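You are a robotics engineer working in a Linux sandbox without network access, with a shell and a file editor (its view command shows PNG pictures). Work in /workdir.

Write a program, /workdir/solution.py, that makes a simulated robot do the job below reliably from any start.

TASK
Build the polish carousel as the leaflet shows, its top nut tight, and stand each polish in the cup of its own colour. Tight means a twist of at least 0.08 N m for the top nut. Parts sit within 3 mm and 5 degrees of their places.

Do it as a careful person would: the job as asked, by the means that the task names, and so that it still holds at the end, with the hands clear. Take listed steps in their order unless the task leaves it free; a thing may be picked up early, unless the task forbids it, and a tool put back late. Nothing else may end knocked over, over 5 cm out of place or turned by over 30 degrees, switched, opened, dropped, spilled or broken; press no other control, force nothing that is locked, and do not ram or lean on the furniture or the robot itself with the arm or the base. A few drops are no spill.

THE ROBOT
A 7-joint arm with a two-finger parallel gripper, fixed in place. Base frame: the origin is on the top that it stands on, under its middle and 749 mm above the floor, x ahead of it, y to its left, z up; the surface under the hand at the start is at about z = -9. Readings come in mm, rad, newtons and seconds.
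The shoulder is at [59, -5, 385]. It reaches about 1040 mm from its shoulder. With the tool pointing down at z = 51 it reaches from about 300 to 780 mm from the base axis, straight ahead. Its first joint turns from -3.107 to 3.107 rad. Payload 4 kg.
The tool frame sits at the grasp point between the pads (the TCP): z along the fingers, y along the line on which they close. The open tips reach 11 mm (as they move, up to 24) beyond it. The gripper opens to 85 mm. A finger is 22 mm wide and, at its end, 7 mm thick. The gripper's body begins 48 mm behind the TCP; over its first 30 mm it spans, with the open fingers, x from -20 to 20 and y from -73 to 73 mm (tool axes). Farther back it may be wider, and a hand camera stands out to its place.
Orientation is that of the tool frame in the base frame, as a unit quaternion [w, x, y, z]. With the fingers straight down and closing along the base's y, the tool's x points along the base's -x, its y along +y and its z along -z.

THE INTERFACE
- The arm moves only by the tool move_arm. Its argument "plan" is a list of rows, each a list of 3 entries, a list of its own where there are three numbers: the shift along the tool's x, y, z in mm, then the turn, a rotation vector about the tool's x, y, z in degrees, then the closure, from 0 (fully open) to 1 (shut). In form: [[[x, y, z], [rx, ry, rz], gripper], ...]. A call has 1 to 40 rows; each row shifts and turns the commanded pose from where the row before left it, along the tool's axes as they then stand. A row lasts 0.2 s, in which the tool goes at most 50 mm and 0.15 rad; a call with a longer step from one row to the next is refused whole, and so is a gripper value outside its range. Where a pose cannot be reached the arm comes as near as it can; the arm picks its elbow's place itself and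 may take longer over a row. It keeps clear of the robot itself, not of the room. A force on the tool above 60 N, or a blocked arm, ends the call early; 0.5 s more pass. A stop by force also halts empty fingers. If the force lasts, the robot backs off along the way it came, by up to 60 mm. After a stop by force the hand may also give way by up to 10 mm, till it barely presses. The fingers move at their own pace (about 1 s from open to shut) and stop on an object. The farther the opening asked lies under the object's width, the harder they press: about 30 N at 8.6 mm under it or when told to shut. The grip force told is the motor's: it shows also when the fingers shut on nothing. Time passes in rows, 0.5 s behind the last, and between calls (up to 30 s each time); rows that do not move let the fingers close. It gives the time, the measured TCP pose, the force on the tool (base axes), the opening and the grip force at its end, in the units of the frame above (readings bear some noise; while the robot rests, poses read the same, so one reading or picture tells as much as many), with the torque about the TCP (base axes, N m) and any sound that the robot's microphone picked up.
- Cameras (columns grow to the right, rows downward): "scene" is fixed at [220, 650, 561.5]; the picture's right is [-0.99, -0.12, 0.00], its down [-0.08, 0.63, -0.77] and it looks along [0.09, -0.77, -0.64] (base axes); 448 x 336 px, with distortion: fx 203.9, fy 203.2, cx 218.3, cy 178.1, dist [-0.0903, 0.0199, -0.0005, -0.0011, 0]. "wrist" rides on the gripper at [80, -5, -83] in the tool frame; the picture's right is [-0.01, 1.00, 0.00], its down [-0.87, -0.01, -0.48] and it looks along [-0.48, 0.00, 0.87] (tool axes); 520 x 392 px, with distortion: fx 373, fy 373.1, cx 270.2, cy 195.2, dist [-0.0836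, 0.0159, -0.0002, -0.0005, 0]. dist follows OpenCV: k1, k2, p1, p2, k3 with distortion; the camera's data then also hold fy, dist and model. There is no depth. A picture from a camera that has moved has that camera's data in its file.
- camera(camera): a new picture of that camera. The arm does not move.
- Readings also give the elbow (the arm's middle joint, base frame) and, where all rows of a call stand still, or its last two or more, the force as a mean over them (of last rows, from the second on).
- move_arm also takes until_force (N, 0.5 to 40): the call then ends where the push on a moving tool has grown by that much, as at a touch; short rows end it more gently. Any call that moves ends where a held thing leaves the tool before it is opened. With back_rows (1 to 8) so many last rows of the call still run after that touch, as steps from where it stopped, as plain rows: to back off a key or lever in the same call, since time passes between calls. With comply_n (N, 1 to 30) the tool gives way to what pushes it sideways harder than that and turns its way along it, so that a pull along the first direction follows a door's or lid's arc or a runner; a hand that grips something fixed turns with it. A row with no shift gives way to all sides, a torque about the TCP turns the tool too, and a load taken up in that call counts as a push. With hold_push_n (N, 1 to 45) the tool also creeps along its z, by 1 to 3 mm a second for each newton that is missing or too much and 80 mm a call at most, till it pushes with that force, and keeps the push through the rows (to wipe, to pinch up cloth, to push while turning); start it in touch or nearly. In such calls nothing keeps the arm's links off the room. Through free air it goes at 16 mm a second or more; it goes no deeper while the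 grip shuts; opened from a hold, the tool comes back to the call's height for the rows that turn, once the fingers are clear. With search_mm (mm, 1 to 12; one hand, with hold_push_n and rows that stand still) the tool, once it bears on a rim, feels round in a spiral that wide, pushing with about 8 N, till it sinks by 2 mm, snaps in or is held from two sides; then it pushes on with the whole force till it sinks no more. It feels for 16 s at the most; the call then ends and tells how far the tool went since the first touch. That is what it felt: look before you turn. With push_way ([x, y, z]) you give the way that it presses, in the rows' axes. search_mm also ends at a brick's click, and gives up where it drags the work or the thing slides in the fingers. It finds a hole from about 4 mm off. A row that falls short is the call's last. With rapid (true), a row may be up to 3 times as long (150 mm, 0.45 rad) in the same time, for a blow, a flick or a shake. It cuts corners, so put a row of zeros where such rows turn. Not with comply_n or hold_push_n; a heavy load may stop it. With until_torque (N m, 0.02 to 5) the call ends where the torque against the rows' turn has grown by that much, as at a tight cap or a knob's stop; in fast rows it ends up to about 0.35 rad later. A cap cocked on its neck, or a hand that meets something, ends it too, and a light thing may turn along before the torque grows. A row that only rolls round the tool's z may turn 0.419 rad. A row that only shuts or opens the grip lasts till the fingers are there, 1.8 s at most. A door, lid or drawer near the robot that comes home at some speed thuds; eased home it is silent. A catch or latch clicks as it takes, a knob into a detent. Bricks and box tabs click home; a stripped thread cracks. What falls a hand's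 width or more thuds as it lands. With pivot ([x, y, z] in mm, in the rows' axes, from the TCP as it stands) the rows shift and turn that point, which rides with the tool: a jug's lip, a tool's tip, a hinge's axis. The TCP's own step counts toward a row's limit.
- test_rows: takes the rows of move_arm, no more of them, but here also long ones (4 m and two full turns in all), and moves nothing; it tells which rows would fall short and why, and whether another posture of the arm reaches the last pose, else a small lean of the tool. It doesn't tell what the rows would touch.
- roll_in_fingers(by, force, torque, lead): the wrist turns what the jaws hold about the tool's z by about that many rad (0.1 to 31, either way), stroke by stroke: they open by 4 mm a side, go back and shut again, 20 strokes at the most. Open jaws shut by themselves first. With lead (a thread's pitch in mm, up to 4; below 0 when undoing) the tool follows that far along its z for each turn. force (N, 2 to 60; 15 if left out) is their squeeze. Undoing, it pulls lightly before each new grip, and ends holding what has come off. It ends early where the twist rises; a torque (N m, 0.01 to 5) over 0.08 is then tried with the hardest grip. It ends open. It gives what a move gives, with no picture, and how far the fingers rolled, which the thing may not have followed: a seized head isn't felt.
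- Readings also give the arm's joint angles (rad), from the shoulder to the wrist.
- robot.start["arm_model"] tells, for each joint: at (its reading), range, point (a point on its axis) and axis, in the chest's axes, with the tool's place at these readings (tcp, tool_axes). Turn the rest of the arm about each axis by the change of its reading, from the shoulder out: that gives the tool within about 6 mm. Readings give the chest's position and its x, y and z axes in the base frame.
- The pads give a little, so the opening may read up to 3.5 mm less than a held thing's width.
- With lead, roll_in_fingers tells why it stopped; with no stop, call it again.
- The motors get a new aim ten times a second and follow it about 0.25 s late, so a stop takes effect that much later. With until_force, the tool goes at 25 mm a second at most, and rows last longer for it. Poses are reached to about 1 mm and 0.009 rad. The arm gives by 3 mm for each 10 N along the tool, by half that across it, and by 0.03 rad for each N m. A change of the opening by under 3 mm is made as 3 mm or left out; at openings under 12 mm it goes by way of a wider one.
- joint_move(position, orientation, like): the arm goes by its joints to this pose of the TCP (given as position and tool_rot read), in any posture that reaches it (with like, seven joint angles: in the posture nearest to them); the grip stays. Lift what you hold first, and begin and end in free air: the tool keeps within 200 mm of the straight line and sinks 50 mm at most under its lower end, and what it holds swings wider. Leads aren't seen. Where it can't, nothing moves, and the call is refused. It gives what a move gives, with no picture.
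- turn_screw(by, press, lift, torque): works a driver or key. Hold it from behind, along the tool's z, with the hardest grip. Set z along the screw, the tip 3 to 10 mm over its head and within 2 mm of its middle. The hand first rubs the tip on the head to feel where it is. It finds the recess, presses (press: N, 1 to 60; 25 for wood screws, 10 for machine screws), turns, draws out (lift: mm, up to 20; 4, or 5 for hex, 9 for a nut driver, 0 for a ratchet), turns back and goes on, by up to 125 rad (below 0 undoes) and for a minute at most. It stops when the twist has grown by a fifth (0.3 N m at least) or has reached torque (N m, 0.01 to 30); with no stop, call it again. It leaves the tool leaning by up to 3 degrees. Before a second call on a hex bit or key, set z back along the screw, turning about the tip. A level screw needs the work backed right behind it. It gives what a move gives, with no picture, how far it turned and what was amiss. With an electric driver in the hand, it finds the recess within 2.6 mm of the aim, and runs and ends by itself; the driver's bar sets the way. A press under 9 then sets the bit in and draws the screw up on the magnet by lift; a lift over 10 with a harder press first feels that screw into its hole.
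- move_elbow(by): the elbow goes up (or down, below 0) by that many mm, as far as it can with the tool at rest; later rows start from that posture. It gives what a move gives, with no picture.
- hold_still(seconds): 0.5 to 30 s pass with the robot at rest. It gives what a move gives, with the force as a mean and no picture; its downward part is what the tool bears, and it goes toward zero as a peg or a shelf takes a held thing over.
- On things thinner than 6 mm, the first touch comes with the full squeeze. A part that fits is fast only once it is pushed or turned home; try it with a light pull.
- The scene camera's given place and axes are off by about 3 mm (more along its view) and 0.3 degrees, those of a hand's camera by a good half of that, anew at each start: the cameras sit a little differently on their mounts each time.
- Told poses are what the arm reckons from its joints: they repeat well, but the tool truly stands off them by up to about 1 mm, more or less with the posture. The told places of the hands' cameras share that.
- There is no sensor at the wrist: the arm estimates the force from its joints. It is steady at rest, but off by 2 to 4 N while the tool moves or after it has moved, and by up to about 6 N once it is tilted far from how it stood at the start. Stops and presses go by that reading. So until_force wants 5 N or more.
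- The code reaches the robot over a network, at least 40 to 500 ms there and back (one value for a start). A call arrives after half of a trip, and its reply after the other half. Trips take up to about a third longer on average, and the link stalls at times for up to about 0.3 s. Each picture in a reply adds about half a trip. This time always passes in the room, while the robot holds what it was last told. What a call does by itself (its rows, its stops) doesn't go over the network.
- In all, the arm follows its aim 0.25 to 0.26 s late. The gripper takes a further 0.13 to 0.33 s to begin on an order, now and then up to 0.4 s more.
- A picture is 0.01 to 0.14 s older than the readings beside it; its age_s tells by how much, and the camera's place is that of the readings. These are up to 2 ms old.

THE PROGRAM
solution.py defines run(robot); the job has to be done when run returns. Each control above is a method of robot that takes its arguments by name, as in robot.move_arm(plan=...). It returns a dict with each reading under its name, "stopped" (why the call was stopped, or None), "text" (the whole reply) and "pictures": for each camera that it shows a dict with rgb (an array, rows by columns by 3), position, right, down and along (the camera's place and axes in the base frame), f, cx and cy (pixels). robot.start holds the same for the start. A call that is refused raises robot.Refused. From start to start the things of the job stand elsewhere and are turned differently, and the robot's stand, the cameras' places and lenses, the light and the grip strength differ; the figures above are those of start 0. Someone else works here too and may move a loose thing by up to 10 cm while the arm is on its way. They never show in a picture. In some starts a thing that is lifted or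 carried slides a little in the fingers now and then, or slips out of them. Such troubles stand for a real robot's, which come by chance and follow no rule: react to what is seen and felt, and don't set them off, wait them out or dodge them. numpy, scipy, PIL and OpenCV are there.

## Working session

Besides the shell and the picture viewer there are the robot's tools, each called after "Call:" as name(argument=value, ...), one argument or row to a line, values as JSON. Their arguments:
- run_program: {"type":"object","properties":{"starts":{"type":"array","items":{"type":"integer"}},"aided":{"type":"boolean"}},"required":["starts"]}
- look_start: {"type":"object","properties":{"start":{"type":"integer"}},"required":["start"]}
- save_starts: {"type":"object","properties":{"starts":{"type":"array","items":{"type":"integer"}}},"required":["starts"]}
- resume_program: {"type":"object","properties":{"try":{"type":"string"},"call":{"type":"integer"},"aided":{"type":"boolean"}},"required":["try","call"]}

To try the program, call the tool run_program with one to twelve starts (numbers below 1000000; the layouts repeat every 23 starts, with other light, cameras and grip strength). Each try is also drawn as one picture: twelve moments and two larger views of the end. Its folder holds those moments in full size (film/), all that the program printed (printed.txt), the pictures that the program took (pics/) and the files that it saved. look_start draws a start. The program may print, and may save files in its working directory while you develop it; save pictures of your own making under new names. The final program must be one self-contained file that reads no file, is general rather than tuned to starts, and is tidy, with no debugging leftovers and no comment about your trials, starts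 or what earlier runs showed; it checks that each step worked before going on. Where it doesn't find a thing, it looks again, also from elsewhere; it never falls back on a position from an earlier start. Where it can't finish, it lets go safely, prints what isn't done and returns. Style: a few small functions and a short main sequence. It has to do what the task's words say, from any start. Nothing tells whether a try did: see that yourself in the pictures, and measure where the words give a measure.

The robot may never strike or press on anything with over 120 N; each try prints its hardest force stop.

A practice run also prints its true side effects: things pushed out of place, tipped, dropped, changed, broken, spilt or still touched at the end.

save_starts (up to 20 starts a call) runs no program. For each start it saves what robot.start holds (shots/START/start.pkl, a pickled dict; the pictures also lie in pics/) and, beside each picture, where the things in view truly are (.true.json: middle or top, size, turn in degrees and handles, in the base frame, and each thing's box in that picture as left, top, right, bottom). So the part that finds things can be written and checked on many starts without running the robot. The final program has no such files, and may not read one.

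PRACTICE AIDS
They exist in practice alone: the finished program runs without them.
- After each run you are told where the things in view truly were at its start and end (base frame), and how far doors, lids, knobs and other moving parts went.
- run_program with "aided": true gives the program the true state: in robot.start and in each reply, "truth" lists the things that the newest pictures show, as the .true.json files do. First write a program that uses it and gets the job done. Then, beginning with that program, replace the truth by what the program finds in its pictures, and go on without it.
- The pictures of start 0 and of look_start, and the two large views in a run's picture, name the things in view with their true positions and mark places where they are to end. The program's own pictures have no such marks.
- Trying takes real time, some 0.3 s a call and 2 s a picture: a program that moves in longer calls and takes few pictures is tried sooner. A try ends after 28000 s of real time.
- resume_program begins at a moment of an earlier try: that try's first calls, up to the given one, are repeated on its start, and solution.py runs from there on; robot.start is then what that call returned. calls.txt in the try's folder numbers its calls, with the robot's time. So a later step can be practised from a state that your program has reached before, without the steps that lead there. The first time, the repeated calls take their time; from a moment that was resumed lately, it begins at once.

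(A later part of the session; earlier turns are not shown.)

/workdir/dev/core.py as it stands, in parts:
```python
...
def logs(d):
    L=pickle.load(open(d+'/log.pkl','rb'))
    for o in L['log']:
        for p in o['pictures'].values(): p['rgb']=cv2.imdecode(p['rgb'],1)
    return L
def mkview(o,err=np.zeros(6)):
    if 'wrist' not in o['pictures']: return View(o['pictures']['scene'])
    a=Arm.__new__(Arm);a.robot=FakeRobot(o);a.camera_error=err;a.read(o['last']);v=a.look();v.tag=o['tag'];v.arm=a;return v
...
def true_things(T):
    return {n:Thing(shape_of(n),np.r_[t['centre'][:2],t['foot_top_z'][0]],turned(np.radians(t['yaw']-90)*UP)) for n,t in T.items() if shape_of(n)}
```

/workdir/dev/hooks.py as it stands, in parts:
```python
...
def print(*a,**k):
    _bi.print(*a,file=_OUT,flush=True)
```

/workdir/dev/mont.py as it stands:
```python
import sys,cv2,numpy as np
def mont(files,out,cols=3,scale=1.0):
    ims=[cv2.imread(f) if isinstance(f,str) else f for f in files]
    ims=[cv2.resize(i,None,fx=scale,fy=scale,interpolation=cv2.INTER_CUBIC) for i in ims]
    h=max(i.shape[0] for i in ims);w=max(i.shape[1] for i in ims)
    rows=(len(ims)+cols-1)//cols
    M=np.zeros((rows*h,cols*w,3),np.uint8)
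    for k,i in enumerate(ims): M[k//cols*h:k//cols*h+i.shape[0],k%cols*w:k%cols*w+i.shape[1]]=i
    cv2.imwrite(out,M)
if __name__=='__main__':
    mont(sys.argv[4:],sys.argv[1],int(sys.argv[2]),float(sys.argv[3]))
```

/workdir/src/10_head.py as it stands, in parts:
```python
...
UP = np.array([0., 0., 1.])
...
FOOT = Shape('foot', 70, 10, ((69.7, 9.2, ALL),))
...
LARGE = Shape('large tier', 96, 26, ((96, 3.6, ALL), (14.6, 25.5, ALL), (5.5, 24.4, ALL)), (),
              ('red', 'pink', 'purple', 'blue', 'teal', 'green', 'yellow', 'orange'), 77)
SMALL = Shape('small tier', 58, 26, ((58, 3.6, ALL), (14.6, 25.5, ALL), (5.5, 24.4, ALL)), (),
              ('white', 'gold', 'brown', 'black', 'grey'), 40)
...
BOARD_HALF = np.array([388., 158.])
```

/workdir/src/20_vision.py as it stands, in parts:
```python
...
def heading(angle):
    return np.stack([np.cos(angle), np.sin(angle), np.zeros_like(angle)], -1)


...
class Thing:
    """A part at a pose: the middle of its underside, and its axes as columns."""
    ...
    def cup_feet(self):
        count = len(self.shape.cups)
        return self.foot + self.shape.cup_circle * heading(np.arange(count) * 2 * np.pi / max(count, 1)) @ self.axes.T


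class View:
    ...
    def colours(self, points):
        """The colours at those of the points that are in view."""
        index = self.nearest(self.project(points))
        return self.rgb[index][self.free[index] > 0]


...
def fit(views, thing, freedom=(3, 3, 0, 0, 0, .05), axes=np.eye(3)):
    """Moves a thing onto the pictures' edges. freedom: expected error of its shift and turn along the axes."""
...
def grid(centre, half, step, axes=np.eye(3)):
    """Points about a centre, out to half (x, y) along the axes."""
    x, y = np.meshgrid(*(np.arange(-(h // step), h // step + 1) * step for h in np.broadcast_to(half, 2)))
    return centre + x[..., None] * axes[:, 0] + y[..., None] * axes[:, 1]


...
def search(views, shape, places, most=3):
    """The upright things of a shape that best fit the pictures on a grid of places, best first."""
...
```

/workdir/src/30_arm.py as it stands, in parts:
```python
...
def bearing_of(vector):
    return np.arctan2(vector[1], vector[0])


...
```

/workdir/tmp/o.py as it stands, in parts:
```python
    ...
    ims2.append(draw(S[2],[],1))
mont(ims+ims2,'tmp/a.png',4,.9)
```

```bash
cd /workdir && cat src/30_arm.py dev/hooks.py dev/collect.py dev/core.py
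```

```text
class Trouble(Exception):
    """A step did not work."""


def wrapped(angle):
    return (angle + np.pi) % (2 * np.pi) - np.pi


def bearing_of(vector):
    return np.arctan2(vector[1], vector[0])


def tool_axes(yaw, lean=0.):
    """The tool pointing down with its camera toward yaw, the fingers leaning that way by lean."""
    return turned(yaw * UP) @ np.diag([1., -1., -1.]) @ turned([0, lean, 0])


def tip_reach(opening):
    """How far the finger tips reach beyond the TCP; they swing on links of 57 mm."""
    return np.sqrt(57.15 ** 2 - (opening / 2 - 4.9) ** 2) - 33


def finger_blocks(opening):
    """Each finger as a chain of cross-sections (four corners each) in the tool frame, from the tip back."""
    inner, tip = opening / 2, tip_reach(opening)
    sections = [(11, inner, inner + 7, tip), (11, inner, inner + 11, tip - 22), (13, inner, inner + 17, tip - 38),
                (19, inner, inner + 31, tip - 48), (20, 15, 73, -55)]
    return [np.array([[[sx * x, sign * y, z] for sx in (-1, 1) for y in (y0, y1)] for x, y0, y1, z in sections])
            for sign in (-1, 1)]


def hand_spheres(opening):
    """The hand as spheres (x, y, z, radius) in the tool frame: fingers, body, wrist and both cameras."""
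    share = np.linspace(0, 1, 4)
    corners = np.array([[a * b, a * (1 - b), (1 - a) * b, (1 - a) * (1 - b)] for a in share for b in share[::3]])
    skin = [corners @ (a + s * (b - a)) for finger in finger_blocks(opening) for a, b in zip(finger, finger[1:])
            for s in share]
    palm = [(x, y, z, 0) for x in (-20, 0, 20) for y in range(-30, 31, 10) for z in (-48, -63, -78)]
    back = [(0, 0, -115, 42), (0, 0, -170, 50), (0, 0, -240, 50), (0, 0, -310, 65),
            (84, 0, -93, 30), (55, 0, -125, 22), (55, -25, -170, 28), (55, 25, -170, 28)]
    return np.vstack([np.pad(np.vstack(skin), ((0, 0), (0, 1))), palm, back])


class Arm:
    """Moves the tool and takes pictures. place and axes are as read; aim is what the arm was last told."""

    def __init__(self, robot):
        self.robot, self.closure = robot, 0.
        self.camera_error = np.zeros(6)
        model = robot.start['arm_model']
        joints = np.array(model['point'] + [model['tcp']]) + robot.start['chest position']
        self.shoulder = np.append(joints[0, :2], joints[1, 2])
        self.links = np.linalg.norm(np.diff(joints[1::2], axis=0), axis=1)
        self.read(robot.start)

    def read(self, reply, aim=None):
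        self.reply, self.place, self.opening = reply, np.array(reply['position']), reply['opening']
        self.axes = Rotation.from_quat(np.roll(reply['tool_rot'], -1)).as_matrix()
        if aim is None or reply['stopped'] or np.linalg.norm(aim[0] - self.place) > 4:
            aim = self.place, self.axes
        self.aim = aim
        return reply

    def posture(self, place, axes):
        """Joint angles for a pose, with the elbow upright."""
        upper, fore, hand = self.links
        wrist = place - hand * axes[:, 2] - self.shoulder
        bend = np.arccos(np.clip((wrist @ wrist - upper ** 2 - fore ** 2) / (2 * upper * fore), -1, 1))
        lift = np.arccos(unit(wrist)[2]) - np.arctan2(fore * np.sin(bend), upper + fore * np.cos(bend))
        local = (turned(bearing_of(wrist) * UP) @ turned([0, lift + bend, 0])).T @ axes * [-1, -1, 1]
        twist = np.arctan(local[1, 2] / (local[0, 2] + 1e-9))
        nod = np.arctan2(local[:, 2] @ heading(twist), local[2, 2])
        roll = bearing_of((turned(twist * UP) @ turned([0, nod, 0])).T @ local[:, 0])
        return np.array([bearing_of(wrist), lift, 0, bend, -twist, nod, -roll])

    def strain(self, place, axes):
        """How awkward a pose is: under 1 is easy, 10 or more is out of reach."""
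        _, _, _, bend, twist, nod, roll = abs(self.posture(place, axes))
        if not .35 < bend < 2.5 or nod > 1.9 or roll > 2.85:
            return 20.
        return (4 * max(.8 - bend, bend - 2.3, 0) + 2 * max(roll - 2.4, 0) + .1 * roll
                + 3 * max(.5 - nod, 0) * np.sin(twist))

    def move(self, place, axes=None, step=45., **stops):
        """Goes straight to a pose; tells why it was stopped, if it was."""
        start, start_axes = self.aim
        axes = start_axes if axes is None else axes
        turn = Rotation.from_matrix(start_axes.T @ axes).as_rotvec()
        count = int(max(np.linalg.norm(place - start) / step, np.linalg.norm(turn) / .14)) + 1
        poses = [(start + (place - start) * i / count, start_axes @ turned(turn * i / count)) for i in range(count + 1)]
        rows = [[((place - start) @ now / count).tolist(), np.degrees(turn / count).tolist(), self.closure]
                for _, now in poses[:-1]]
        for first in range(0, count, 40):
            reply = self.read(self.robot.move_arm(plan=rows[first:first + 40], **stops), poses[min(first + 40, count)])
            if reply['stopped']:
                return reply['stopped']
        return None

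    def swing(self, place, axes):
        """Goes through free air to a pose, in the posture with the elbow upright."""
        orientation = np.roll(Rotation.from_matrix(axes).as_quat(), 1)
        self.read(self.robot.joint_move(position=place.tolist(), orientation=orientation.tolist(),
                                        like=self.posture(place, axes).tolist()))

    def grip(self, opening):
        self.closure = float(np.clip(1 - opening / 85, 0, 1))
        self.read(self.robot.move_arm(plan=[[[0, 0, 0], [0, 0, 0], self.closure]]), self.aim)

    def look(self):
        """A picture of the wrist camera, with the fingers masked out."""
        view = View(self.robot.camera(camera='wrist')['pictures']['wrist'])
        view.place = view.place + self.axes @ self.camera_error[:3]
        view.axes = turned(self.axes @ self.camera_error[3:]) @ view.axes
        view.tool = self.axes
        for finger in finger_blocks(self.opening):
            for block in zip(finger, finger[1:]):
                hull = cv2.convexHull(view.project(self.place + np.vstack(block) @ self.axes.T).astype(np.int32))
                cv2.fillConvexPoly(view.free, hull, 0)
                cv2.polylines(view.free, [hull], True, 0, 9)
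        return view


import pickle as _pk, time as _tm
_LOG=[]
class _Spy:
    def __init__(s,r): s.r=r; s.start=r.start; s.n=0; s.truth={}; s.note(r.start)
    def note(s,o):
        for t in o.get('truth',[]) or []: s.truth[t['name']]=t
    def __getattr__(s,name):
        f=getattr(s.r,name)
        if name=='Refused': return f
        def g(**k):
            try: o=f(**k)
            except s.r.Refused as e:
                print('  REFUSED',name,k if 'plan' not in k else '',e); raise
            s.n+=1
            if name=='camera':
                s.note(o); o2=dict(o); o2['n']=s.n; o2['last']=s.__dict__.get('last',s.start); o2['tag']=globals().get('_TAG'); _LOG.append(o2); print(f'  #{s.n} pic {len(_LOG)-1}',k['camera'])
            else:
                s.__dict__['last']={a:b for a,b in o.items() if a!='truth'}; s.__dict__['_has']=1
                std=('stopped','text','clock','position','tool_rot','wrist_force','mean force','moment','opening','gripper_force','joint angles','elbow',"joints allow a turn about the tool's z of",'chest position','chest axes','truth','pictures')
                ex={a:b for a,b in o.items() if a not in std}
                kk={a:(len(b) if a=='plan' else np.round(b,2).tolist()) for a,b in k.items() if a not in('orientation',)}
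                print(f'  #{s.n} {name} {kk} t={o.get("clock")} p={o.get("position")} F={o.get("wrist_force")} Mz={o.get("moment",[0,0,0])[2]} w={o.get("opening")} q={np.round(o.get("joint angles",0),2).tolist()}',o['stopped'] or '',ex or '')
            return o
        return g
    def __hasattr__(s,n): return n in s.__dict__
def _dump(spy,extra=None):
    for o in _LOG:
        for p in o['pictures'].values(): p['rgb']=cv2.imencode('.png',p['rgb'])[1]
    _pk.dump(dict(log=_LOG,truth=spy.truth,extra=extra),open('log.pkl','wb'))
import builtins as _bi
_OUT=open('trace.txt','w')
def print(*a,**k):
    _bi.print(*a,file=_OUT,flush=True)
def run(robot):
    global _TAG
    spy=_Spy(robot); arm=Arm(spy); D=np.radians
    mid,B,_=find_board([View(robot.start['pictures']['scene'])])
    def safe(p,R,op=85):
        S=hand_spheres(op);P=(p+S[:,:3]@R.T-mid)@B
        return (np.maximum((195+.58*P[:,2]-P[:,1])*.86,P[:,2]-270)-S[:,3]).min()>10
    def go(p,R):
        z=max(230,p[2])
        if arm.place[2]<225: arm.move(np.r_[arm.aim[0][:2],230])
        arm.swing(np.r_[p[:2],z],R); arm.move(p,R)
        print('err',(arm.place-p).round(1),np.degrees(Rotation.from_matrix(arm.axes.T@R).as_rotvec()).round(2))
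    def see(tag,t,local,yw,ln):
        global _TAG
        c=[]
        for y in D(np.arange(-180,180,10)):
            for l in D([0,10,20,28,35]):
                R=tool_axes(yw+y,l);p=t-R@local
                c.append((arm.strain(p,R)+arm.strain(np.r_[p[:2],max(230,p[2])],R)+abs(y)+5*abs(l-ln),len(c),p,R))
        for s,_,p,R in sorted(c):
            if safe(p,R): break
        print(tag,round(s,2)); go(p,R); _TAG=tag; return arm.look()
    try:
        arm.move(np.r_[arm.place[:2],330]); arm.move(np.r_[mid[:2],330])
        fr=bearing_of(-B[:,1])
        v=see('middle',mid,np.array([-20,0,250]),fr,0)
        F=fit([v],search([v],FOOT,grid(mid+7*UP,60,2))[0],(3,3,5,0,0,0)).foot;print('foot',F)
        az=bearing_of(F-arm.shoulder);R=tool_axes(az)
        arm.grip(0);go(F+(124+24+8)*UP,R)
        arm.move(F+(124+24-8)*UP,step=.8,until_force=7);print(arm.reply['text'])
        touch=arm.reply
        arm.move(arm.place+20*UP);arm.grip(85)
        V=[see('survey',F+B@[x,y,0],np.array([-30,0,300]),fr,0) for x,y in ((190,10),(300,-60),(-250,-30))]
        T=lambda n:np.r_[spy.truth[n]['centre'][:2],spy.truth[n]['foot_top_z'][0]]
        L=T('large tier');az=bearing_of(L-arm.shoulder)
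        for y,h,l in ((-2,110,0),(0,200,0),(2,110,0),(.9,110,.5)): see('large',L,np.array([-20,0,h]),az+y,l)
        see('bearing',T('bronze bearing'),np.array([-20,0,50]),az+.9,.5)
        see('sleeve',T('spacer sleeve'),np.array([0,0,70]),az,0)
        for sh in (SMALL,NUT):
            c=search(V[2:],sh,grid(F+B@[-120,0,0],[80,150],2.5,B))[0]
            see(sh.name,c.foot,np.array([0,0,80]),az,0)
        az=bearing_of(F-arm.shoulder)
        for y,l in ((-.8,0),(.8,0),(1.2,.5)): see('post',F+[0,0,124],np.array([-20*l,0,45]),az+y,l)
        for n in ('black','grey'):
            n+=' display polish'; see(n,T(n),np.array([0,0,110]),az,0)
    finally: _dump(spy,dict(F=F,B=B,touch=touch))
import glob
for _f in sorted(glob.glob('/workdir/src/*.py')): exec(compile(open(_f).read(),_f,'exec'))
import json,pickle,time
from geo import load
from mont import mont
def draw(view,things,scale=2,im=None):
    if im is None:
        im=view.rgb[:,:,::-1].astype(np.uint8).copy(); im[view.free==0,2]=90
        im=cv2.resize(im,None,fx=scale,fy=scale,interpolation=cv2.INTER_CUBIC)
    for t in things:
        pcs=[outline(t.shape,t.foot,t.axes[:,2],view,2)]
        if t.shape.cups: pcs.append(outline(CUP,t.cup_feet(),t.axes[:,2],view,3))
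        for _,px,_,l in pcs:
            for p in px[l>0]:
                if abs(p).max()<2000: cv2.circle(im,tuple(np.rint(((p+.5)*scale-.5)*16).astype(int).tolist()),10,(0,255,0),-1,cv2.LINE_AA,4)
    return im
class FakeRobot:
    def __init__(s,o): s.o=o
    def camera(s,camera): return s.o
def logs(d):
    L=pickle.load(open(d+'/log.pkl','rb'))
    for o in L['log']:
        for p in o['pictures'].values(): p['rgb']=cv2.imdecode(p['rgb'],1)
    return L
def mkview(o,err=np.zeros(6)):
    if 'wrist' not in o['pictures']: return View(o['pictures']['scene'])
    a=Arm.__new__(Arm);a.robot=FakeRobot(o);a.camera_error=err;a.read(o['last']);v=a.look();v.tag=o['tag'];v.arm=a;return v
def shape_of(n):
    for k,s in (('polish',BOTTLE),('bearing',BEARING),('sleeve',SLEEVE),('large',LARGE),('small',SMALL),('nut',NUT),('foot',FOOT)):
        if k in n: return s
def true_things(T):
    return {n:Thing(shape_of(n),np.r_[t['centre'][:2],t['foot_top_z'][0]],turned(np.radians(t['yaw']-90)*UP)) for n,t in T.items() if shape_of(n)}
```

View /workdir/start0/pics/000_scene.png

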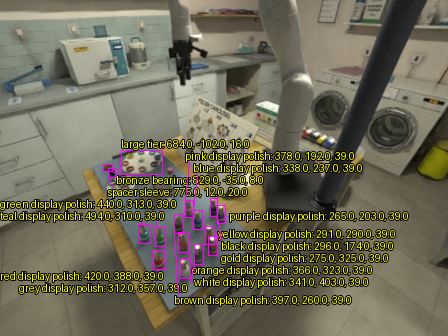

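```bash
cd /workdir && cat dev/bundle.py dev/mont.py dev/zoom.py; ls runs/007_start0 runs/007_start0/pics tmp pics; cat runs/007_start0/trace.txt | head -60
```

```text
import sys;sys.path.insert(0,'dev')
import core
from core import *
from collections import defaultdict
np.set_printoptions(precision=2,suppress=True,linewidth=150)
X=defaultdict(float);SIG={}
def vec(k,s):
    ks=[(k,i) for i in range(len(s))]
    for a,b in zip(ks,s): SIG[a]=b
    return ks,np.array([X[a] for a in ks])
obs=[]
for r in sorted(glob.glob('runs/007*')):
    L=logs(r);T=true_things(L['truth']);e=L['extra'];z=e['touch']['position'][2]-147.9
    V=[mkview(o) for o in L['log']];F=np.r_[e['F'][:2],z]
    T={n:replace(t,foot=np.r_[t.foot[:2],z]) for n,t in T.items() if t.shape not in(SMALL,NUT,FOOT)}
    for sh in (SMALL,NUT):
        v=[v for v in V if v.tag==sh.name][0]; T[sh.name]=search([v],sh,grid(np.r_[v.arm.place[:2],z],30,1.5))[0]
    T['foot']=Thing(replace(FOOT,rims=FOOT.rims+POST.rims,walls=POST.walls),F,np.eye(3))
    for i,v in enumerate(V):
        del v.tone,v.edges
        for n,t in T.items():
            if np.linalg.norm(v.place-t.foot)<310 and v.free[v.nearest(v.project(t.foot))] and abs(v.project(t.foot)-[260,170]).max()<170: obs.append((r,i,v,v.place,v.axes,v.focal,n,t))
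FS=float(sys.argv[1])
for reach in (6,5,4,3,2.5,2,2,2):
    rows=[];Q=defaultdict(lambda:np.zeros(2))
    for r,i,v,pl,ax,fo,n,t in obs:
        kc,c=vec((r,'cam'),[1.5,1.5,2,.002,.002,.002,FS]);kv,w=vec((r,i),[.15]*3+[.0005]*3);kt,d=vec((r,n),[1.5,1.5,.05]);kz,z=vec((r,'z'),[.3])
        v.place=pl+v.tool@c[:3]+w[:3];v.axes=turned(v.tool@c[3:6]+w[3:])@ax;v.focal=fo*(1+c[6])
        kk,cc=vec((t.shape.name,'circle'),[1])
        t=nudged(replace(t,shape=replace(t.shape,cup_circle=t.shape.cup_circle+cc[0])),np.r_[d[:2],z,0,0,d[2]])
        for sh,ft in [(t.shape,t.foot)]+[(CUP,c) for c in t.cup_feet()]:
            for el in sh.rims+sh.walls:
                km,m=vec((sh.name,el),[.5,1])
                s=Shape('x',0,0,((el[0]+m[0],el[1]+m[1],el[2]),)) if len(el)==3 else Shape('x',0,0,(),((el[0]+m[0],el[1],el[2]+m[0],el[3]),))
                P,N,off,tr,ln=edge_offsets(v,Thing(s,ft,np.eye(3)),reach)
                if not len(P): continue
                o=P*0;M=[o-e for e in v.tool.T]+[-np.cross(e,P-v.place) for e in v.tool.T]+[-((P-v.place)@v.axes[:,2])[:,None]*v.axes[:,2]]+[o-e for e in np.eye(3)]+[-np.cross(e,P-v.place) for e in np.eye(3)]
                M+=[o+[1,0,0],o+[0,1,0],np.cross(UP,P-t.foot),o+UP,o+unit(ft-t.foot),unit((P-ft)*[1,1,0]),o+UP]
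                J=((v.project(P+1e-5*np.array(M))-v.project(P))*N).sum(-1)*1e5;wt=tr*ln/(1+(2*off/reach)**2)**2
                rows.append((kc+kv+kt+kz+kk+km,(J*wt)@J.T/3,J@(wt*off)/3));Q[sh.name,el]+=[wt.sum(),ln.sum()]
    K={k:i for i,k in enumerate(SIG)};s=np.array(list(SIG.values()));H=np.diag(s**-2);g=-np.array([X[k] for k in K])/s**2
    for ks,h,b in rows: ix=[K[k] for k in ks];H[np.ix_(ix,ix)]+=h;g[ix]+=b
    for k,d in zip(K,np.linalg.solve(H,g)): X[k]+=d
for k in dict.fromkeys(k for k,_ in X):
    if k[1]=='cam': c=np.array([X[k,i] for i in range(7)]);print(k[0],c[:3],np.degrees(c[3:6]),round(c[6]*100,2),round(X[(k[0],'z'),0],2))
    if k[1]=='circle' and 'tier' in k[0]: print(k,round(X[k,0],2))
for k,q in Q.items(): print(k,np.array([X[k,0],X[k,1]]),round(q[0]/q[1],2))
import sys,cv2,numpy as np
def mont(files,out,cols=3,scale=1.0):
    ims=[cv2.imread(f) if isinstance(f,str) else f for f in files]
    ims=[cv2.resize(i,None,fx=scale,fy=scale,interpolation=cv2.INTER_CUBIC) for i in ims]
    h=max(i.shape[0] for i in ims);w=max(i.shape[1] for i in ims)
    rows=(len(ims)+cols-1)//cols
    M=np.zeros((rows*h,cols*w,3),np.uint8)
    for k,i in enumerate(ims): M[k//cols*h:k//cols*h+i.shape[0],k%cols*w:k%cols*w+i.shape[1]]=i
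    cv2.imwrite(out,M)
if __name__=='__main__':
    mont(sys.argv[4:],sys.argv[1],int(sys.argv[2]),float(sys.argv[3]))
from geo import *
def ticks(o,w,z0,z1,res):
    for z in range(int(z0),int(z1)):
        cv2.line(o,(0,int((z1-z)/res)),(20 if z%5==0 else 8,int((z1-z)/res)),(0,255,255))
        if z%5==0: cv2.putText(o,str(z),(22,int((z1-z)/res)+4),0,.4,(0,255,255))
    for u in range(-w,w): cv2.line(o,(int((u+w)/res),0),(int((u+w)/res),20 if u%5==0 else 8),(0,255,255))
    return o
def side(c,c0,w=30,z0=-5,z1=45,res=.1):
    c0=np.array(c0,float); d=np.r_[c0[:2]-c['position'][:2],0]; d/=np.linalg.norm(d); t=np.array([d[1],-d[0],0])
    U,Z=np.meshgrid(np.arange(-w,w,res),np.arange(z1,z0,-res))
    P=c0+U[...,None]*t+Z[...,None]*[0,0,1]
    uv=project(c,P).astype(np.float32); o=cv2.remap(c['rgb'],uv[...,0],uv[...,1],cv2.INTER_CUBIC)[:,:,::-1].copy()
    return ticks(o,w,z0,z1,res)
def top(c,c0,w=25,res=.1):
    U,V=np.meshgrid(np.arange(-w,w,res),np.arange(w,-w,-res))
    P=np.array(c0,float)+np.stack([U,V,U*0],-1)
    uv=project(c,P).astype(np.float32); o=cv2.remap(c['rgb'],uv[...,0],uv[...,1],cv2.INTER_CUBIC)[:,:,::-1].copy()
    return ticks(o,w,-w,w,res)
pics:

runs/007_start0:
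calls.txt
film
film.png
log.pkl
pics
printed.txt
solution.py
trace.txt

runs/007_start0/pics:
000_scene.json
000_scene.png
000_wrist.json
000_wrist.png
006_wrist.json
006_wrist.png
019_wrist.json
019_wrist.png
022_wrist.json
022_wrist.png
026_wrist.json
026_wrist.png
030_wrist.json
030_wrist.png
035_wrist.json
035_wrist.png
040_wrist.json
040_wrist.png
045_wrist.json
045_wrist.png
050_wrist.json
050_wrist.png
055_wrist.json
055_wrist.png
060_wrist.json
060_wrist.png
065_wrist.json
065_wrist.png
070_wrist.json
070_wrist.png
075_wrist.json
075_wrist.png
080_wrist.json
080_wrist.png
085_wrist.json
085_wrist.png
089_wrist.json
089_wrist.png

tmp:
a.png
b.png
o.py
  #1 move_arm {'plan': 1} t=1.8 p=[461.3, -221.3, 329.6] F=[1.3, 0.1, -1.5] Mz=-0.02 w=85.0 q=[-0.18, 0.44, 0.49, 1.59, -0.22, 1.17, -2.43]  
  #2 move_arm {'plan': 8} t=4.9 p=[526.7, 117.2, 330.3] F=[1.4, 0.6, -2.0] Mz=0.0 w=85.0 q=[0.7, 0.53, 0.74, 1.51, -0.37, 1.24, -3.06]  
middle 0.1
  #3 joint_move {'position': [540.23, 132.94, 250.0], 'like': [0.27, 0.6, 0.0, 1.56, -0.0, 0.99, 0.52]} t=16.8 p=[540.0, 133.0, 250.7] F=[2.2, -0.6, -1.3] Mz=-0.22 w=85.0 q=[0.25, 0.6, -0.02, 1.56, 0.02, 0.99, 0.5]  
  #4 move_arm {'plan': 1} t=17.8 p=[540.1, 132.7, 249.4] F=[2.1, -0.8, -1.4] Mz=-0.16 w=85.0 q=[0.25, 0.6, -0.02, 1.56, 0.02, 0.99, 0.5]  
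err [-0.1 -0.2 -0.6] [-0.04  0.11 -0.08]
  #5 pic 0 wrist
foot [528.2390366  119.49404344   4.52069555]
  #6 move_arm {'plan': 1} t=20.3 p=[540.1, 132.7, 249.4] F=[2.1, -0.7, -1.4] Mz=-0.14 w=0.0 q=[0.25, 0.6, -0.02, 1.56, 0.02, 0.99, 0.5]  
  #7 joint_move {'position': [528.24, 119.49, 230.0], 'like': [0.25, 0.59, 0.0, 1.64, -0.0, 0.91, 0.0]} t=22.8 p=[528.3, 119.8, 230.0] F=[0.7, -0.4, -0.7] Mz=-0.02 w=0.0 q=[0.25, 0.6, 0.01, 1.64, -0.01, 0.91, 0.01]  
  #8 move_arm {'plan': 2} t=23.9 p=[528.7, 118.9, 160.5] F=[1.7, -0.6, -1.2] Mz=0.2 w=0.0 q=[0.25, 0.71, 0.01, 1.7, -0.01, 0.74, 0.01]  
err [ 0.5 -0.6 -0. ] [-0.14  0.21 -0.19]
  #9 move_arm {'plan': 21, 'until_force': 7} t=27.8 p=[528.4, 118.8, 151.4] F=[0.6, 0.2, 0.6] Mz=0.02 w=0.0 q=[0.25, 0.73, 0.01, 1.71, -0.01, 0.71, 0.01] stopped in row 16: the force on the tool changed by as much as was asked; the commanded pose now lies on the row's line, as far along as the tool got {'stopped in row 16': "the force on the tool changed by as much as was asked; the commanded pose now lies on the row's line, as far along as the tool got"}
clock: 27.8
position: [528.4, 118.8, 151.4]
tool_rot: [-0.001, 0.992, 0.123, -0.001]
wrist_force: [0.6, 0.2, 0.6]
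moment: [0.03, 0.14, 0.02]
opening: 0.0
gripper_force: 24.0
joint angles: [0.248, 0.726, 0.007, 1.707, -0.01, 0.71, 0.01]
elbow: [332.1, 63.2, 700.1]
joints allow a turn about the tool's z of: [4.014, -4.014]
chest position: [0.2, -0.0, 384.9]
chest axes: [[1.0, 0.0, 0.0], [0.0, 1.0, 0.0], [0.0, 0.0, 1.0]]
stopped in row 16: the force on the tool changed by as much as was asked; the commanded pose now lies on the row's line, as far along as the tool got
  #10 move_arm {'plan': 1} t=28.7 p=[528.0, 118.5, 171.3] F=[1.2, -0.7, -0.6] Mz=-0.16 w=0.0 q=[0.25, 0.69, 0.01, 1.7, -0.01, 0.76, 0.01]  
  #11 move_arm {'plan': 1} t=31.0 p=[528.2, 118.6, 171.4] F=[1.1, -0.7, -0.5] Mz=-0.16 w=85.0 q=[0.25, 0.69, 0.01, 1.7, -0.01, 0.76, 0.01]  
survey 0.03
  #12 move_arm {'plan': 2} t=32.4 p=[527.6, 119.5, 230.7] F=[1.8, -0.9, -1.6] Mz=-0.05 w=85.0 q=[0.25, 0.59, 0.0, 1.64, -0.01, 0.91, 0.0]  
  #13 joint_move {'position': [408.03, 267.99, 304.52], 'like': [0.66, 0.41, 0.0, 1.69, -0.0, 1.05, 0.13]} t=34.4 p=[407.9, 268.5, 305.1] F=[2.9, 0.8, 0.2] Mz=-0.03 w=85.0 q=[0.65, 0.41, -0.0, 1.68, 0.0, 1.05, 0.13]  
  #14 move_arm {'plan': 1} t=35.4 p=[408.1, 267.1, 303.9] F=[2.3, 1.0, 0.0] Mz=-0.06 w=85.0 q=[0.64, 0.41, -0.0, 1.69, -0.0, 1.04, 0.14]  
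err [ 0.1 -0.9 -0.6] [-0.32 -0.13 -0.08]
  #15 pic 1 wrist
survey 0.02
  #16 joint_move {'position': [379.75, 395.27, 304.52], 'like': [0.89, 0.55, 0.0, 1.44, -0.0, 1.15, -0.11]} t=37.4 p=[379.7, 395.7, 304.6] F=[1.5, -0.4, -1.4] Mz=-0.22 w=85.0 q=[0.87, 0.56, -0.03, 1.43, 0.02, 1.16, -0.12]  
  #17 move_arm {'plan': 1} t=38.3 p=[379.9, 395.2, 304.9] F=[1.6, -0.5, -1.4] Mz=-0.24 w=85.0 q=[0.87, 0.56, -0.03, 1.43, 0.02, 1.15, -0.12]  
err [ 0.2 -0.1  0.4] [-0.15  0.06 -0.08]
  #18 pic 2 wrist
survey 1.07
  #19 joint_move {'position': [710.28, -52.01, 305.17], 'like': [-0.15, 0.83, 0.0, 0.93, -0.15, 1.28, 0.97]} t=42.7 p=[710.9, -52.4, 305.6] F=[1.9, -2.1, -2.3] Mz=0.13 w=85.0 q=[-0.15, 0.83, -0.02, 0.93, -0.13, 1.28, 0.96]  
  #20 move_arm {'plan': 1} t=43.6 p=[709.6, -52.2, 304.3] F=[1.9, -2.4, -2.0] Mz=0.23 w=85.0 q=[-0.16, 0.83, -0.02, 0.93, -0.14, 1.28, 0.96]  
err [-0.7 -0.2 -0.9] [-0.3  -0.06 -0.03]
  #21 pic 3 wrist
large 0.39
  #22 joint_move {'position': [672.85, -118.6, 230.0], 'like': [-0.19, 0.9, 0.0, 1.02, -0.0, 1.22, -1.97]} t=53.3 p=[673.2, -118.5, 230.3] F=[0.9, -0.3, -1.3] Mz=-0.03 w=85.0 q=[-0.2, 0.9, -0.01, 1.02, 0.01, 1.22, -1.97]  
  #23 move_arm {'plan': 3} t=54.8 p=[672.5, -118.6, 112.9] F=[1.4, -1.2, -1.1] Mz=-0.1 w=85.0 q=[-0.2, 1.04, -0.02, 1.13, 0.01, 0.97, -1.98]  
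err [-0.4  0.  -0.1] [-0.11  0.2  -0.33]
  #24 pic 4 wrist
large 0.0
  #25 move_arm {'plan': 3} t=57.3 p=[672.2, -118.6, 228.8] F=[2.4, 0.0, -1.3] Mz=-0.01 w=85.0 q=[-0.19, 0.9, 0.0, 1.03, -0.0, 1.21, -1.97]  
  #26 joint_move {'position': [703.74, -105.23, 230.0], 'like': [-0.16, 0.98, 0.0, 0.86, -0.0, 1.31, 0.0]} t=64.6 p=[703.6, -105.6, 230.1] F=[0.8, 0.2, -0.9] Mz=0.05 w=85.0 q=[-0.16, 0.98, -0.0, 0.85, 0.01, 1.31, -0.0]  
  #27 move_arm {'plan': 1} t=65.7 p=[703.9, -104.8, 202.4] F=[0.6, -0.2, -1.4] Mz=0.06 w=85.0 q=[-0.17, 1.0, -0.0, 0.9, 0.0, 1.24, -0.0]  
err [ 0.2  0.4 -0.6] [-0.02 -0.23 -0.  ]
  #28 pic 5 wrist
large 0.39
  #29 move_arm {'plan': 1} t=67.0 p=[703.3, -104.9, 229.4] F=[1.7, -1.1, -2.3] Mz=-0.04 w=85.0 q=[-0.17, 0.97, -0.0, 0.87, 0.0, 1.3, 0.0]  
  #30 joint_move {'position': [678.72, -82.71, 230.0], 'like': [-0.13, 0.9, 0.0, 1.02, -0.0, 1.22, 1.97]} t=73.6 p=[678.5, -82.8, 229.9] F=[0.4, -1.6, -2.7] Mz=-0.11 w=85.0 q=[-0.15, 0.9, -0.03, 1.03, 0.02, 1.22, 1.96]  
  #31 move_arm {'plan': 3} t=74.9 p=[679.0, -82.9, 113.3] F=[2.8, -1.0, -0.4] Mz=-0.38 w=85.0 q=[-0.14, 1.04, -0.01, 1.12, 0.01, 0.98, 1.97]  
err [ 0.3 -0.2  0.3] [-0.16 -0.02  0.29]
```

```bash
cd /workdir && cat > tmp/m.py <<'E'
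import sys;sys.path.insert(0,'dev')
from core import *
L=logs(sys.argv[1]);ix=[int(a) for a in sys.argv[3:]]
ims=[]
for i in ix:
    o=L['log'][i];im=list(o['pictures'].values())[0]['rgb'][:,:,::-1].copy();cv2.putText(im,f"{i} {o['tag']}",(5,15),0,.5,(0,255,255));ims.append(im)
mont(ims,'tmp/a.png',int(sys.argv[2]),1)
E
python tmp/m.py runs/007_start16 3 0 1 3 5 7 8 9 10 14
```

```text
(no output)
```

View /workdir/tmp/a.png

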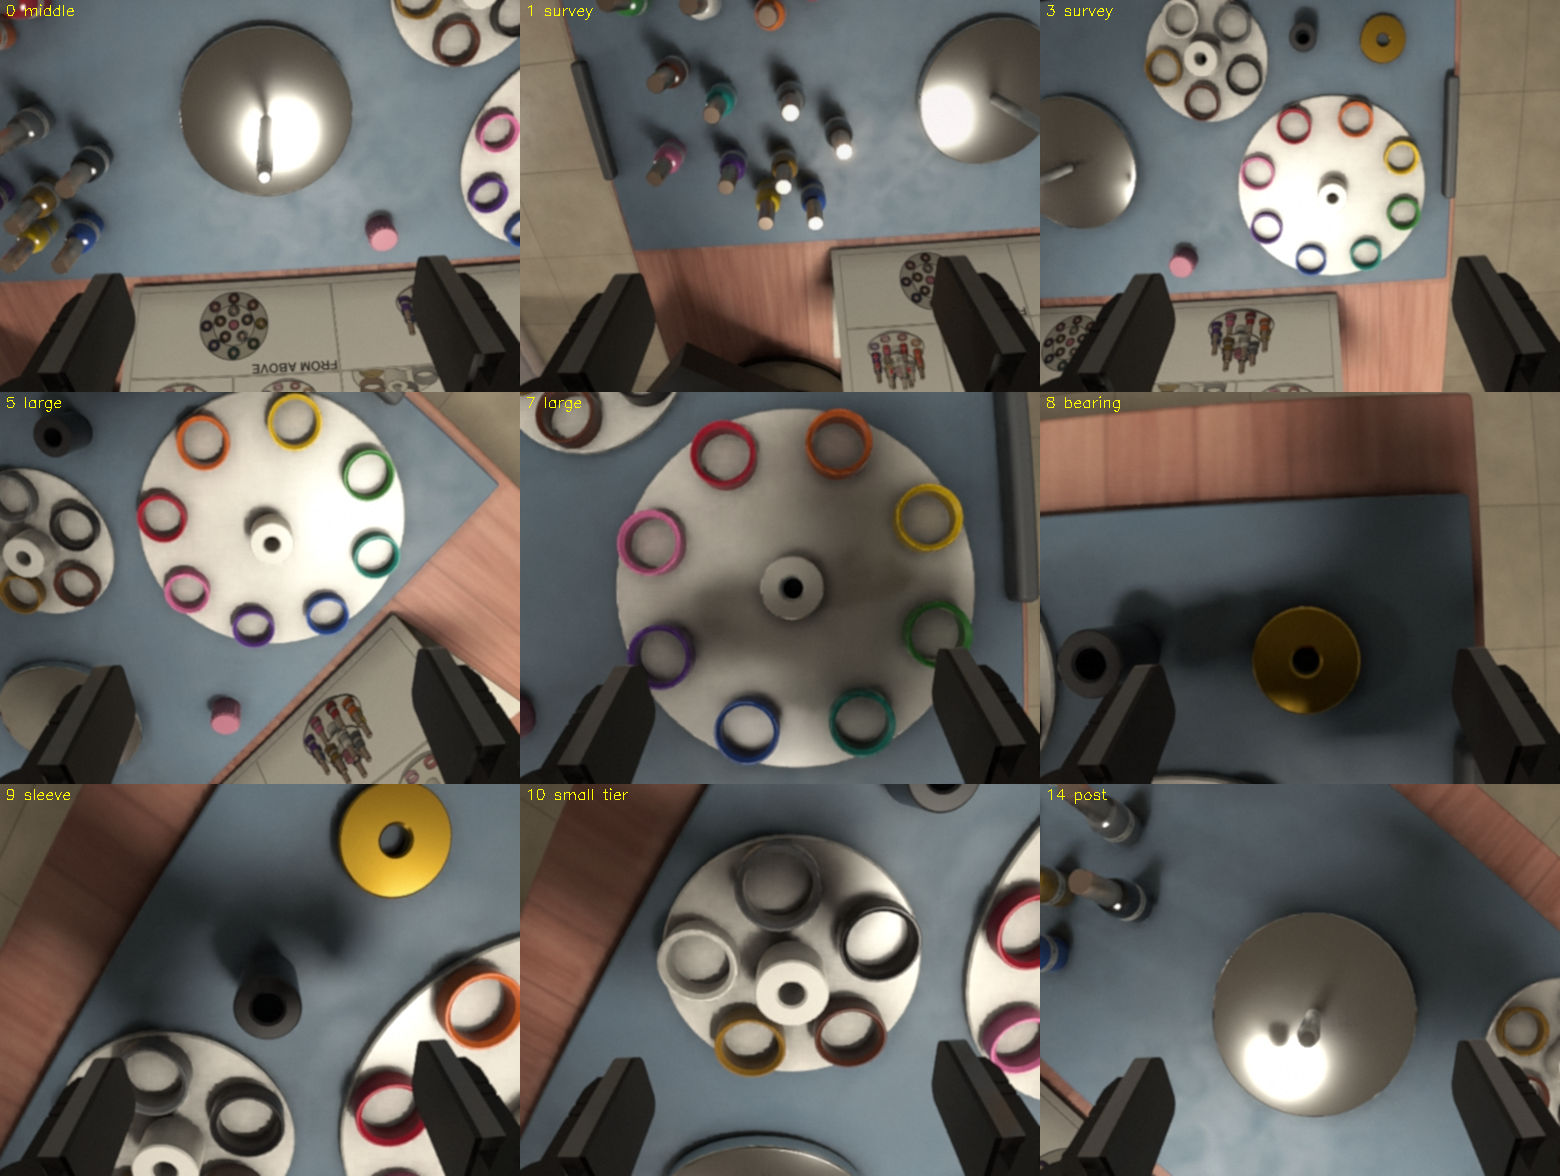

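```bash
cd /workdir && cat > tmp/col.py <<'E'
import sys;sys.path.insert(0,'dev')
from core import *
np.set_printoptions(precision=2,suppress=True,linewidth=170)
names=LARGE.cups+SMALL.cups
def bcol(views,t):
    out=[]
    for v in views:
        a=bearing_of(v.place-t.foot)+np.linspace(-1.9,1.9,25)
        P=np.vstack([t.foot+r*heading(a)+h*UP for r,h in ((11,32),(12,30.5))]+[t.foot+13*heading(a[6:-6])+h*UP for h in (24,27)])
        out.append(v.colours(P))
    return np.median(np.vstack(out),0)
def ccol(views,f):
    return np.median(np.vstack([v.colours(f+15.4*heading(np.arange(40)*np.pi/20)+14*UP) for v in views]),0)
R={n:[] for n in names};C={n:[] for n in names}
for r in sorted(glob.glob('runs/007*')):
    L=logs(r);T=true_things(L['truth']);V=[mkview(o) for o in L['log'][:4]]
    for n in names: R[n].append(bcol(V[:3],T[n+' display polish']))
    for n,f in zip(LARGE.cups,T['large tier'].cup_feet()): C[n].append(ccol(V[3:],f))
    e=L['extra'];F=np.r_[e['F'][:2],T['large tier'].foot[2]]
    s=search(V[3:],SMALL,grid(F+e['B']@[-150,-80,0],60,2.5))[0]
    f=s.cup_feet();k=np.argmax((f-s.foot)@T['large tier'].axes[:,0])
    for n,f in zip(SMALL.cups,np.roll(f,-k,0)): C[n].append(ccol(V[3:],f))
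    print(r,[np.median(v.colours(grid(F,BOARD_HALF,8,e['B']).reshape(-1,3)),0).round() for v in V])
for n in names: print(f'{n:7}',*[np.array(c).astype(int) for c in R[n]])
for n in names: print(f'{n:7}',*[np.array(c).astype(int) for c in C[n]])
E
python tmp/col.py
cat > tmp/cal.py <<'E'
import sys;sys.path.insert(0,'dev')
from core import *
from scipy.optimize import least_squares
np.set_printoptions(precision=2,suppress=True,linewidth=170)
def in_view(view,t):
    return len(view.colours(t.foot+t.shape.radius*heading(np.arange(20)*np.pi/10)))/20
def camera_error(views, things):
    effects, gaps = [np.diag(1/np.array([1.5,1.5,2,.002,.002,.002]))], [np.zeros(6)]
    for thing in things:
        seen=[(v,fit([v],fit([v],thing))) for v in views if in_view(v,thing)>.7]
        seen=[(v,t) for v,t in seen if t.score>.4]
        if len(seen)<2: continue
        E=[]
        for v,t in seen:
            ray=t.foot+8*UP-v.place
            E.append(-(np.eye(3)-np.outer(ray/ray[2],UP))[:2]@np.hstack([v.tool,np.cross(v.tool.T,ray).T]))
        P=np.array([t.foot[:2] for v,t in seen]);E=np.array(E)
        effects+=list((E-E.mean(0))/.3);gaps+=list((P-P.mean(0))/.3)
    A,b=np.vstack(effects),np.concatenate(gaps)
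    x=np.linalg.lstsq(A,b,rcond=None)[0]
    return x,len(b),np.std((A@x-b)[6:])*.3,np.sqrt(np.diag(np.linalg.inv(A.T@A)))[:3]
ref={0:[-1.97,-.46,-.95,-.12,-.12,-.15],16:[-2.3,.37,2.39,.02,-.03,.14],19:[-1.87,-1.06,.78,.12,.03,-.14],21:[-1.24,-1.09,-2.16,-.16,-.02,-.05],5:[-1.74,.7,-.97,-.08,-.08,-.03],7:[-.7,-.88,-2.78,-.11,-.03,-.02]}
for s in ref:
    L=logs(f'runs/007_start{s}');T=true_things(L['truth']);V=[mkview(o) for o in L['log']];e=L['extra'];z=e['touch']['position'][2]-147.9
    F=np.r_[e['F'][:2],z]
    th=[replace(T[n],foot=np.r_[T[n].foot[:2],z]) for n in ('large tier','bronze bearing')]+[Thing(FOOT,F,np.eye(3)),search(V[3:4],SMALL,grid(F+e['B']@[-150,-80,0],60,2.5))[0]]
    print(s,np.array(ref[s]))
    for VV in (V[:8],V[:15]):
        x,*r=camera_error(VV,th);print('  ',np.r_[x[:3],np.degrees(x[3:])],r)
E
python tmp/cal.py
```

```text
runs/007_start0 [array([136., 151., 168.], dtype=float32), array([125., 139., 155.], dtype=float32), array([128., 140., 155.], dtype=float32), array([130., 144., 157.], dtype=float32)]
runs/007_start16 [array([119., 128., 132.], dtype=float32), array([ 97., 105., 107.], dtype=float32), array([105., 114., 118.], dtype=float32), array([114., 123., 126.], dtype=float32)]
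runs/007_start19 [array([124., 132., 140.], dtype=float32), array([110., 119., 127.], dtype=float32), array([110., 116., 123.], dtype=float32), array([118., 126., 133.], dtype=float32)]
runs/007_start21 [array([118., 114., 121.], dtype=float32), array([115., 113., 120.], dtype=float32), array([93., 91., 98.], dtype=float32), array([129., 124., 131.], dtype=float32)]
runs/007_start5 [array([125., 133., 133.], dtype=float32), array([110., 117., 119.], dtype=float32), array([ 92.,  99., 101.], dtype=float32), array([127., 136., 136.], dtype=float32)]
runs/007_start7 [array([131., 128., 118.], dtype=float32), array([131., 129., 118.], dtype=float32), array([119., 116., 108.], dtype=float32), array([130., 127., 116.], dtype=float32)]
red     [88 43 46] [91 36 42] [80 40 40] [77 37 36] [105  65  58] [98 44 42]
pink    [122  77 102] [92 53 67] [104  70  80] [116  71  81] [121  85  96] [134  77  81]
purple  [59 43 84] [47 38 62] [74 55 90] [66 44 74] [57 42 69] [65 50 62]
blue    [41 55 98] [42 52 76] [40 53 87] [46 54 94] [47 62 90] [65 65 83]
teal    [36 84 87] [36 66 65] [30 78 84] [39 69 74] [36 79 77] [38 66 58]
green   [46 91 57] [46 82 51] [42 78 53] [50 78 54] [51 91 54] [55 74 45]
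yellow  [119 104  39] [89 73 29] [107  98  31] [88 76 34] [129 117  42] [113  94  51]
orange  [112  77  56] [101  69  48] [111  65  31] [108  64  35] [117  83  65] [105  66  41]
white   [129 134 138] [111 111 107] [102 100 100] [113 100  97] [104 103  93] [118 103  88]
gold    [77 65 39] [54 48 34] [89 76 39] [62 51 35] [95 86 73] [77 60 35]
brown   [62 50 49] [49 41 40] [55 38 36] [63 49 45] [58 47 43] [60 44 38]
black   [37 40 46] [42 41 41] [39 40 43] [33 30 32] [61 66 63] [43 38 34]
grey    [68 71 75] [55 57 57] [58 57 59] [65 58 54] [76 75 72] [72 67 62]
red     [197 161 158] [157  74  77] [172  95  86] [193 133 125] [225 200 184] [160  76  68]
pink    [240 216 225] [195 126 147] [212 145 158] [237 179 188] [232 206 196] [217 140 140]
purple  [234 228 244] [124 103 136] [148 119 155] [184 151 172] [198 186 180] [175 144 150]
blue    [159 167 208] [107 115 144] [121 122 162] [106 108 135] [125 135 150] [134 131 140]
teal    [143 183 189] [ 97 140 126] [106 147 145] [ 82 106 103] [ 97 118 116] [131 151 129]
green   [154 179 157] [100 136  88] [ 98 131  91] [81 95 71] [ 95 114  89] [124 144 101]
yellow  [224 209 149] [214 182  84] [208 185  79] [167 137  84] [152 140  96] [216 171  98]
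orange  [208 173 153] [193 117  80] [195 129  75] [194 132 102] [184 155 128] [206 124  88]
white   [174 172 167] [159 152 138] [184 173 160] [209 185 172] [190 183 162] [177 154 129]
gold    [118 100  53] [110  83  44] [121  97  48] [136 101  58] [126 104  58] [123  86  43]
brown   [88 68 58] [83 60 51] [88 62 48] [101  70  60] [92 73 57] [87 56 41]
black   [51 50 50] [57 53 47] [53 48 44] [67 57 52] [61 58 50] [49 40 31]
grey    [91 92 93] [89 86 80] [100  94  90] [106  93  89] [97 95 85] [95 82 68]
0 [-1.97 -0.46 -0.95 -0.12 -0.12 -0.15]
   [-1.36 -0.43  1.27 -0.2  -0.07 -0.13] [24, np.float64(0.6992821285995909), array([0.63, 0.47, 0.41])]
   [-2.46 -0.22  1.77 -0.09  0.01 -0.12] [30, np.float64(0.7253519487544883), array([0.43, 0.33, 0.32])]
16 [-2.3   0.37  2.39  0.02 -0.03  0.14]
   [-2.36  0.5   2.55  0.08 -0.05  0.08] [18, np.float64(0.15237762941571728), array([0.75, 0.55, 0.76])]
   [-3.12  0.61  1.73  0.12  0.12  0.16] [28, np.float64(0.22605728369316813), array([0.4 , 0.31, 0.31])]
19 [-1.87 -1.06  0.78  0.12  0.03 -0.14]
   [-2.36 -1.19  1.47  0.1   0.05 -0.15] [36, np.float64(0.1444251031209317), array([0.29, 0.29, 0.32])]
   [-2.26 -0.96  0.5   0.16  0.13 -0.17] [46, np.float64(0.25019642792695124), array([0.26, 0.21, 0.21])]
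21 [-1.24 -1.09 -2.16 -0.16 -0.02 -0.05]
   [ 0.05  0.04  1.59 -0.09 -0.06  0.01] [16, np.float64(0.13124689889888738), array([1.5 , 1.5 , 0.41])]
   [-2.23 -1.66  0.27 -0.17 -0.03 -0.04] [28, np.float64(0.3811907702841352), array([0.44, 0.37, 0.3 ])]
5 [-1.74  0.7  -0.97 -0.08 -0.08 -0.03]
   [-2.3   0.78  0.19 -0.05 -0.06 -0.07] [28, np.float64(0.43188778522876803), array([0.31, 0.28, 0.26])]
   [-2.02  0.46  0.11 -0.14 -0.11 -0.07] [44, np.float64(0.4140386578648044), array([0.26, 0.21, 0.21])]
7 [-0.7  -0.88 -2.78 -0.11 -0.03 -0.02]
   [-0.64 -0.6  -2.89 -0.02 -0.05  0.03] [16, np.float64(0.05552741109896737), array([0.66, 0.59, 0.86])]
   [-0.33 -0.6  -2.44 -0.09  0.02  0.04] [26, np.float64(0.2990139114313592), array([0.43, 0.36, 0.49])]
```

```bash
cd /workdir && cat > tmp/m2.py <<'E'
import sys;sys.path.insert(0,'dev')
from core import *
ims=[]
for s in (0,21,5):
    L=logs(f'runs/007_start{s}')
    for i in (2,3,6):
        o=L['log'][i];im=list(o['pictures'].values())[0]['rgb'][:,:,::-1].copy();cv2.putText(im,f"s{s} {i} {o['tag']}",(5,15),0,.5,(0,255,255));ims.append(im)
mont(ims,'tmp/a.png',3,1)
L=logs('runs/007_start16');print(L['log'][0]['pictures']['wrist']['rgb'][230,260],L['log'][0]['pictures']['wrist']['rgb'][100,140])
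E
python tmp/m2.py
```

```text
[150 160 164] [107 121 127]
```

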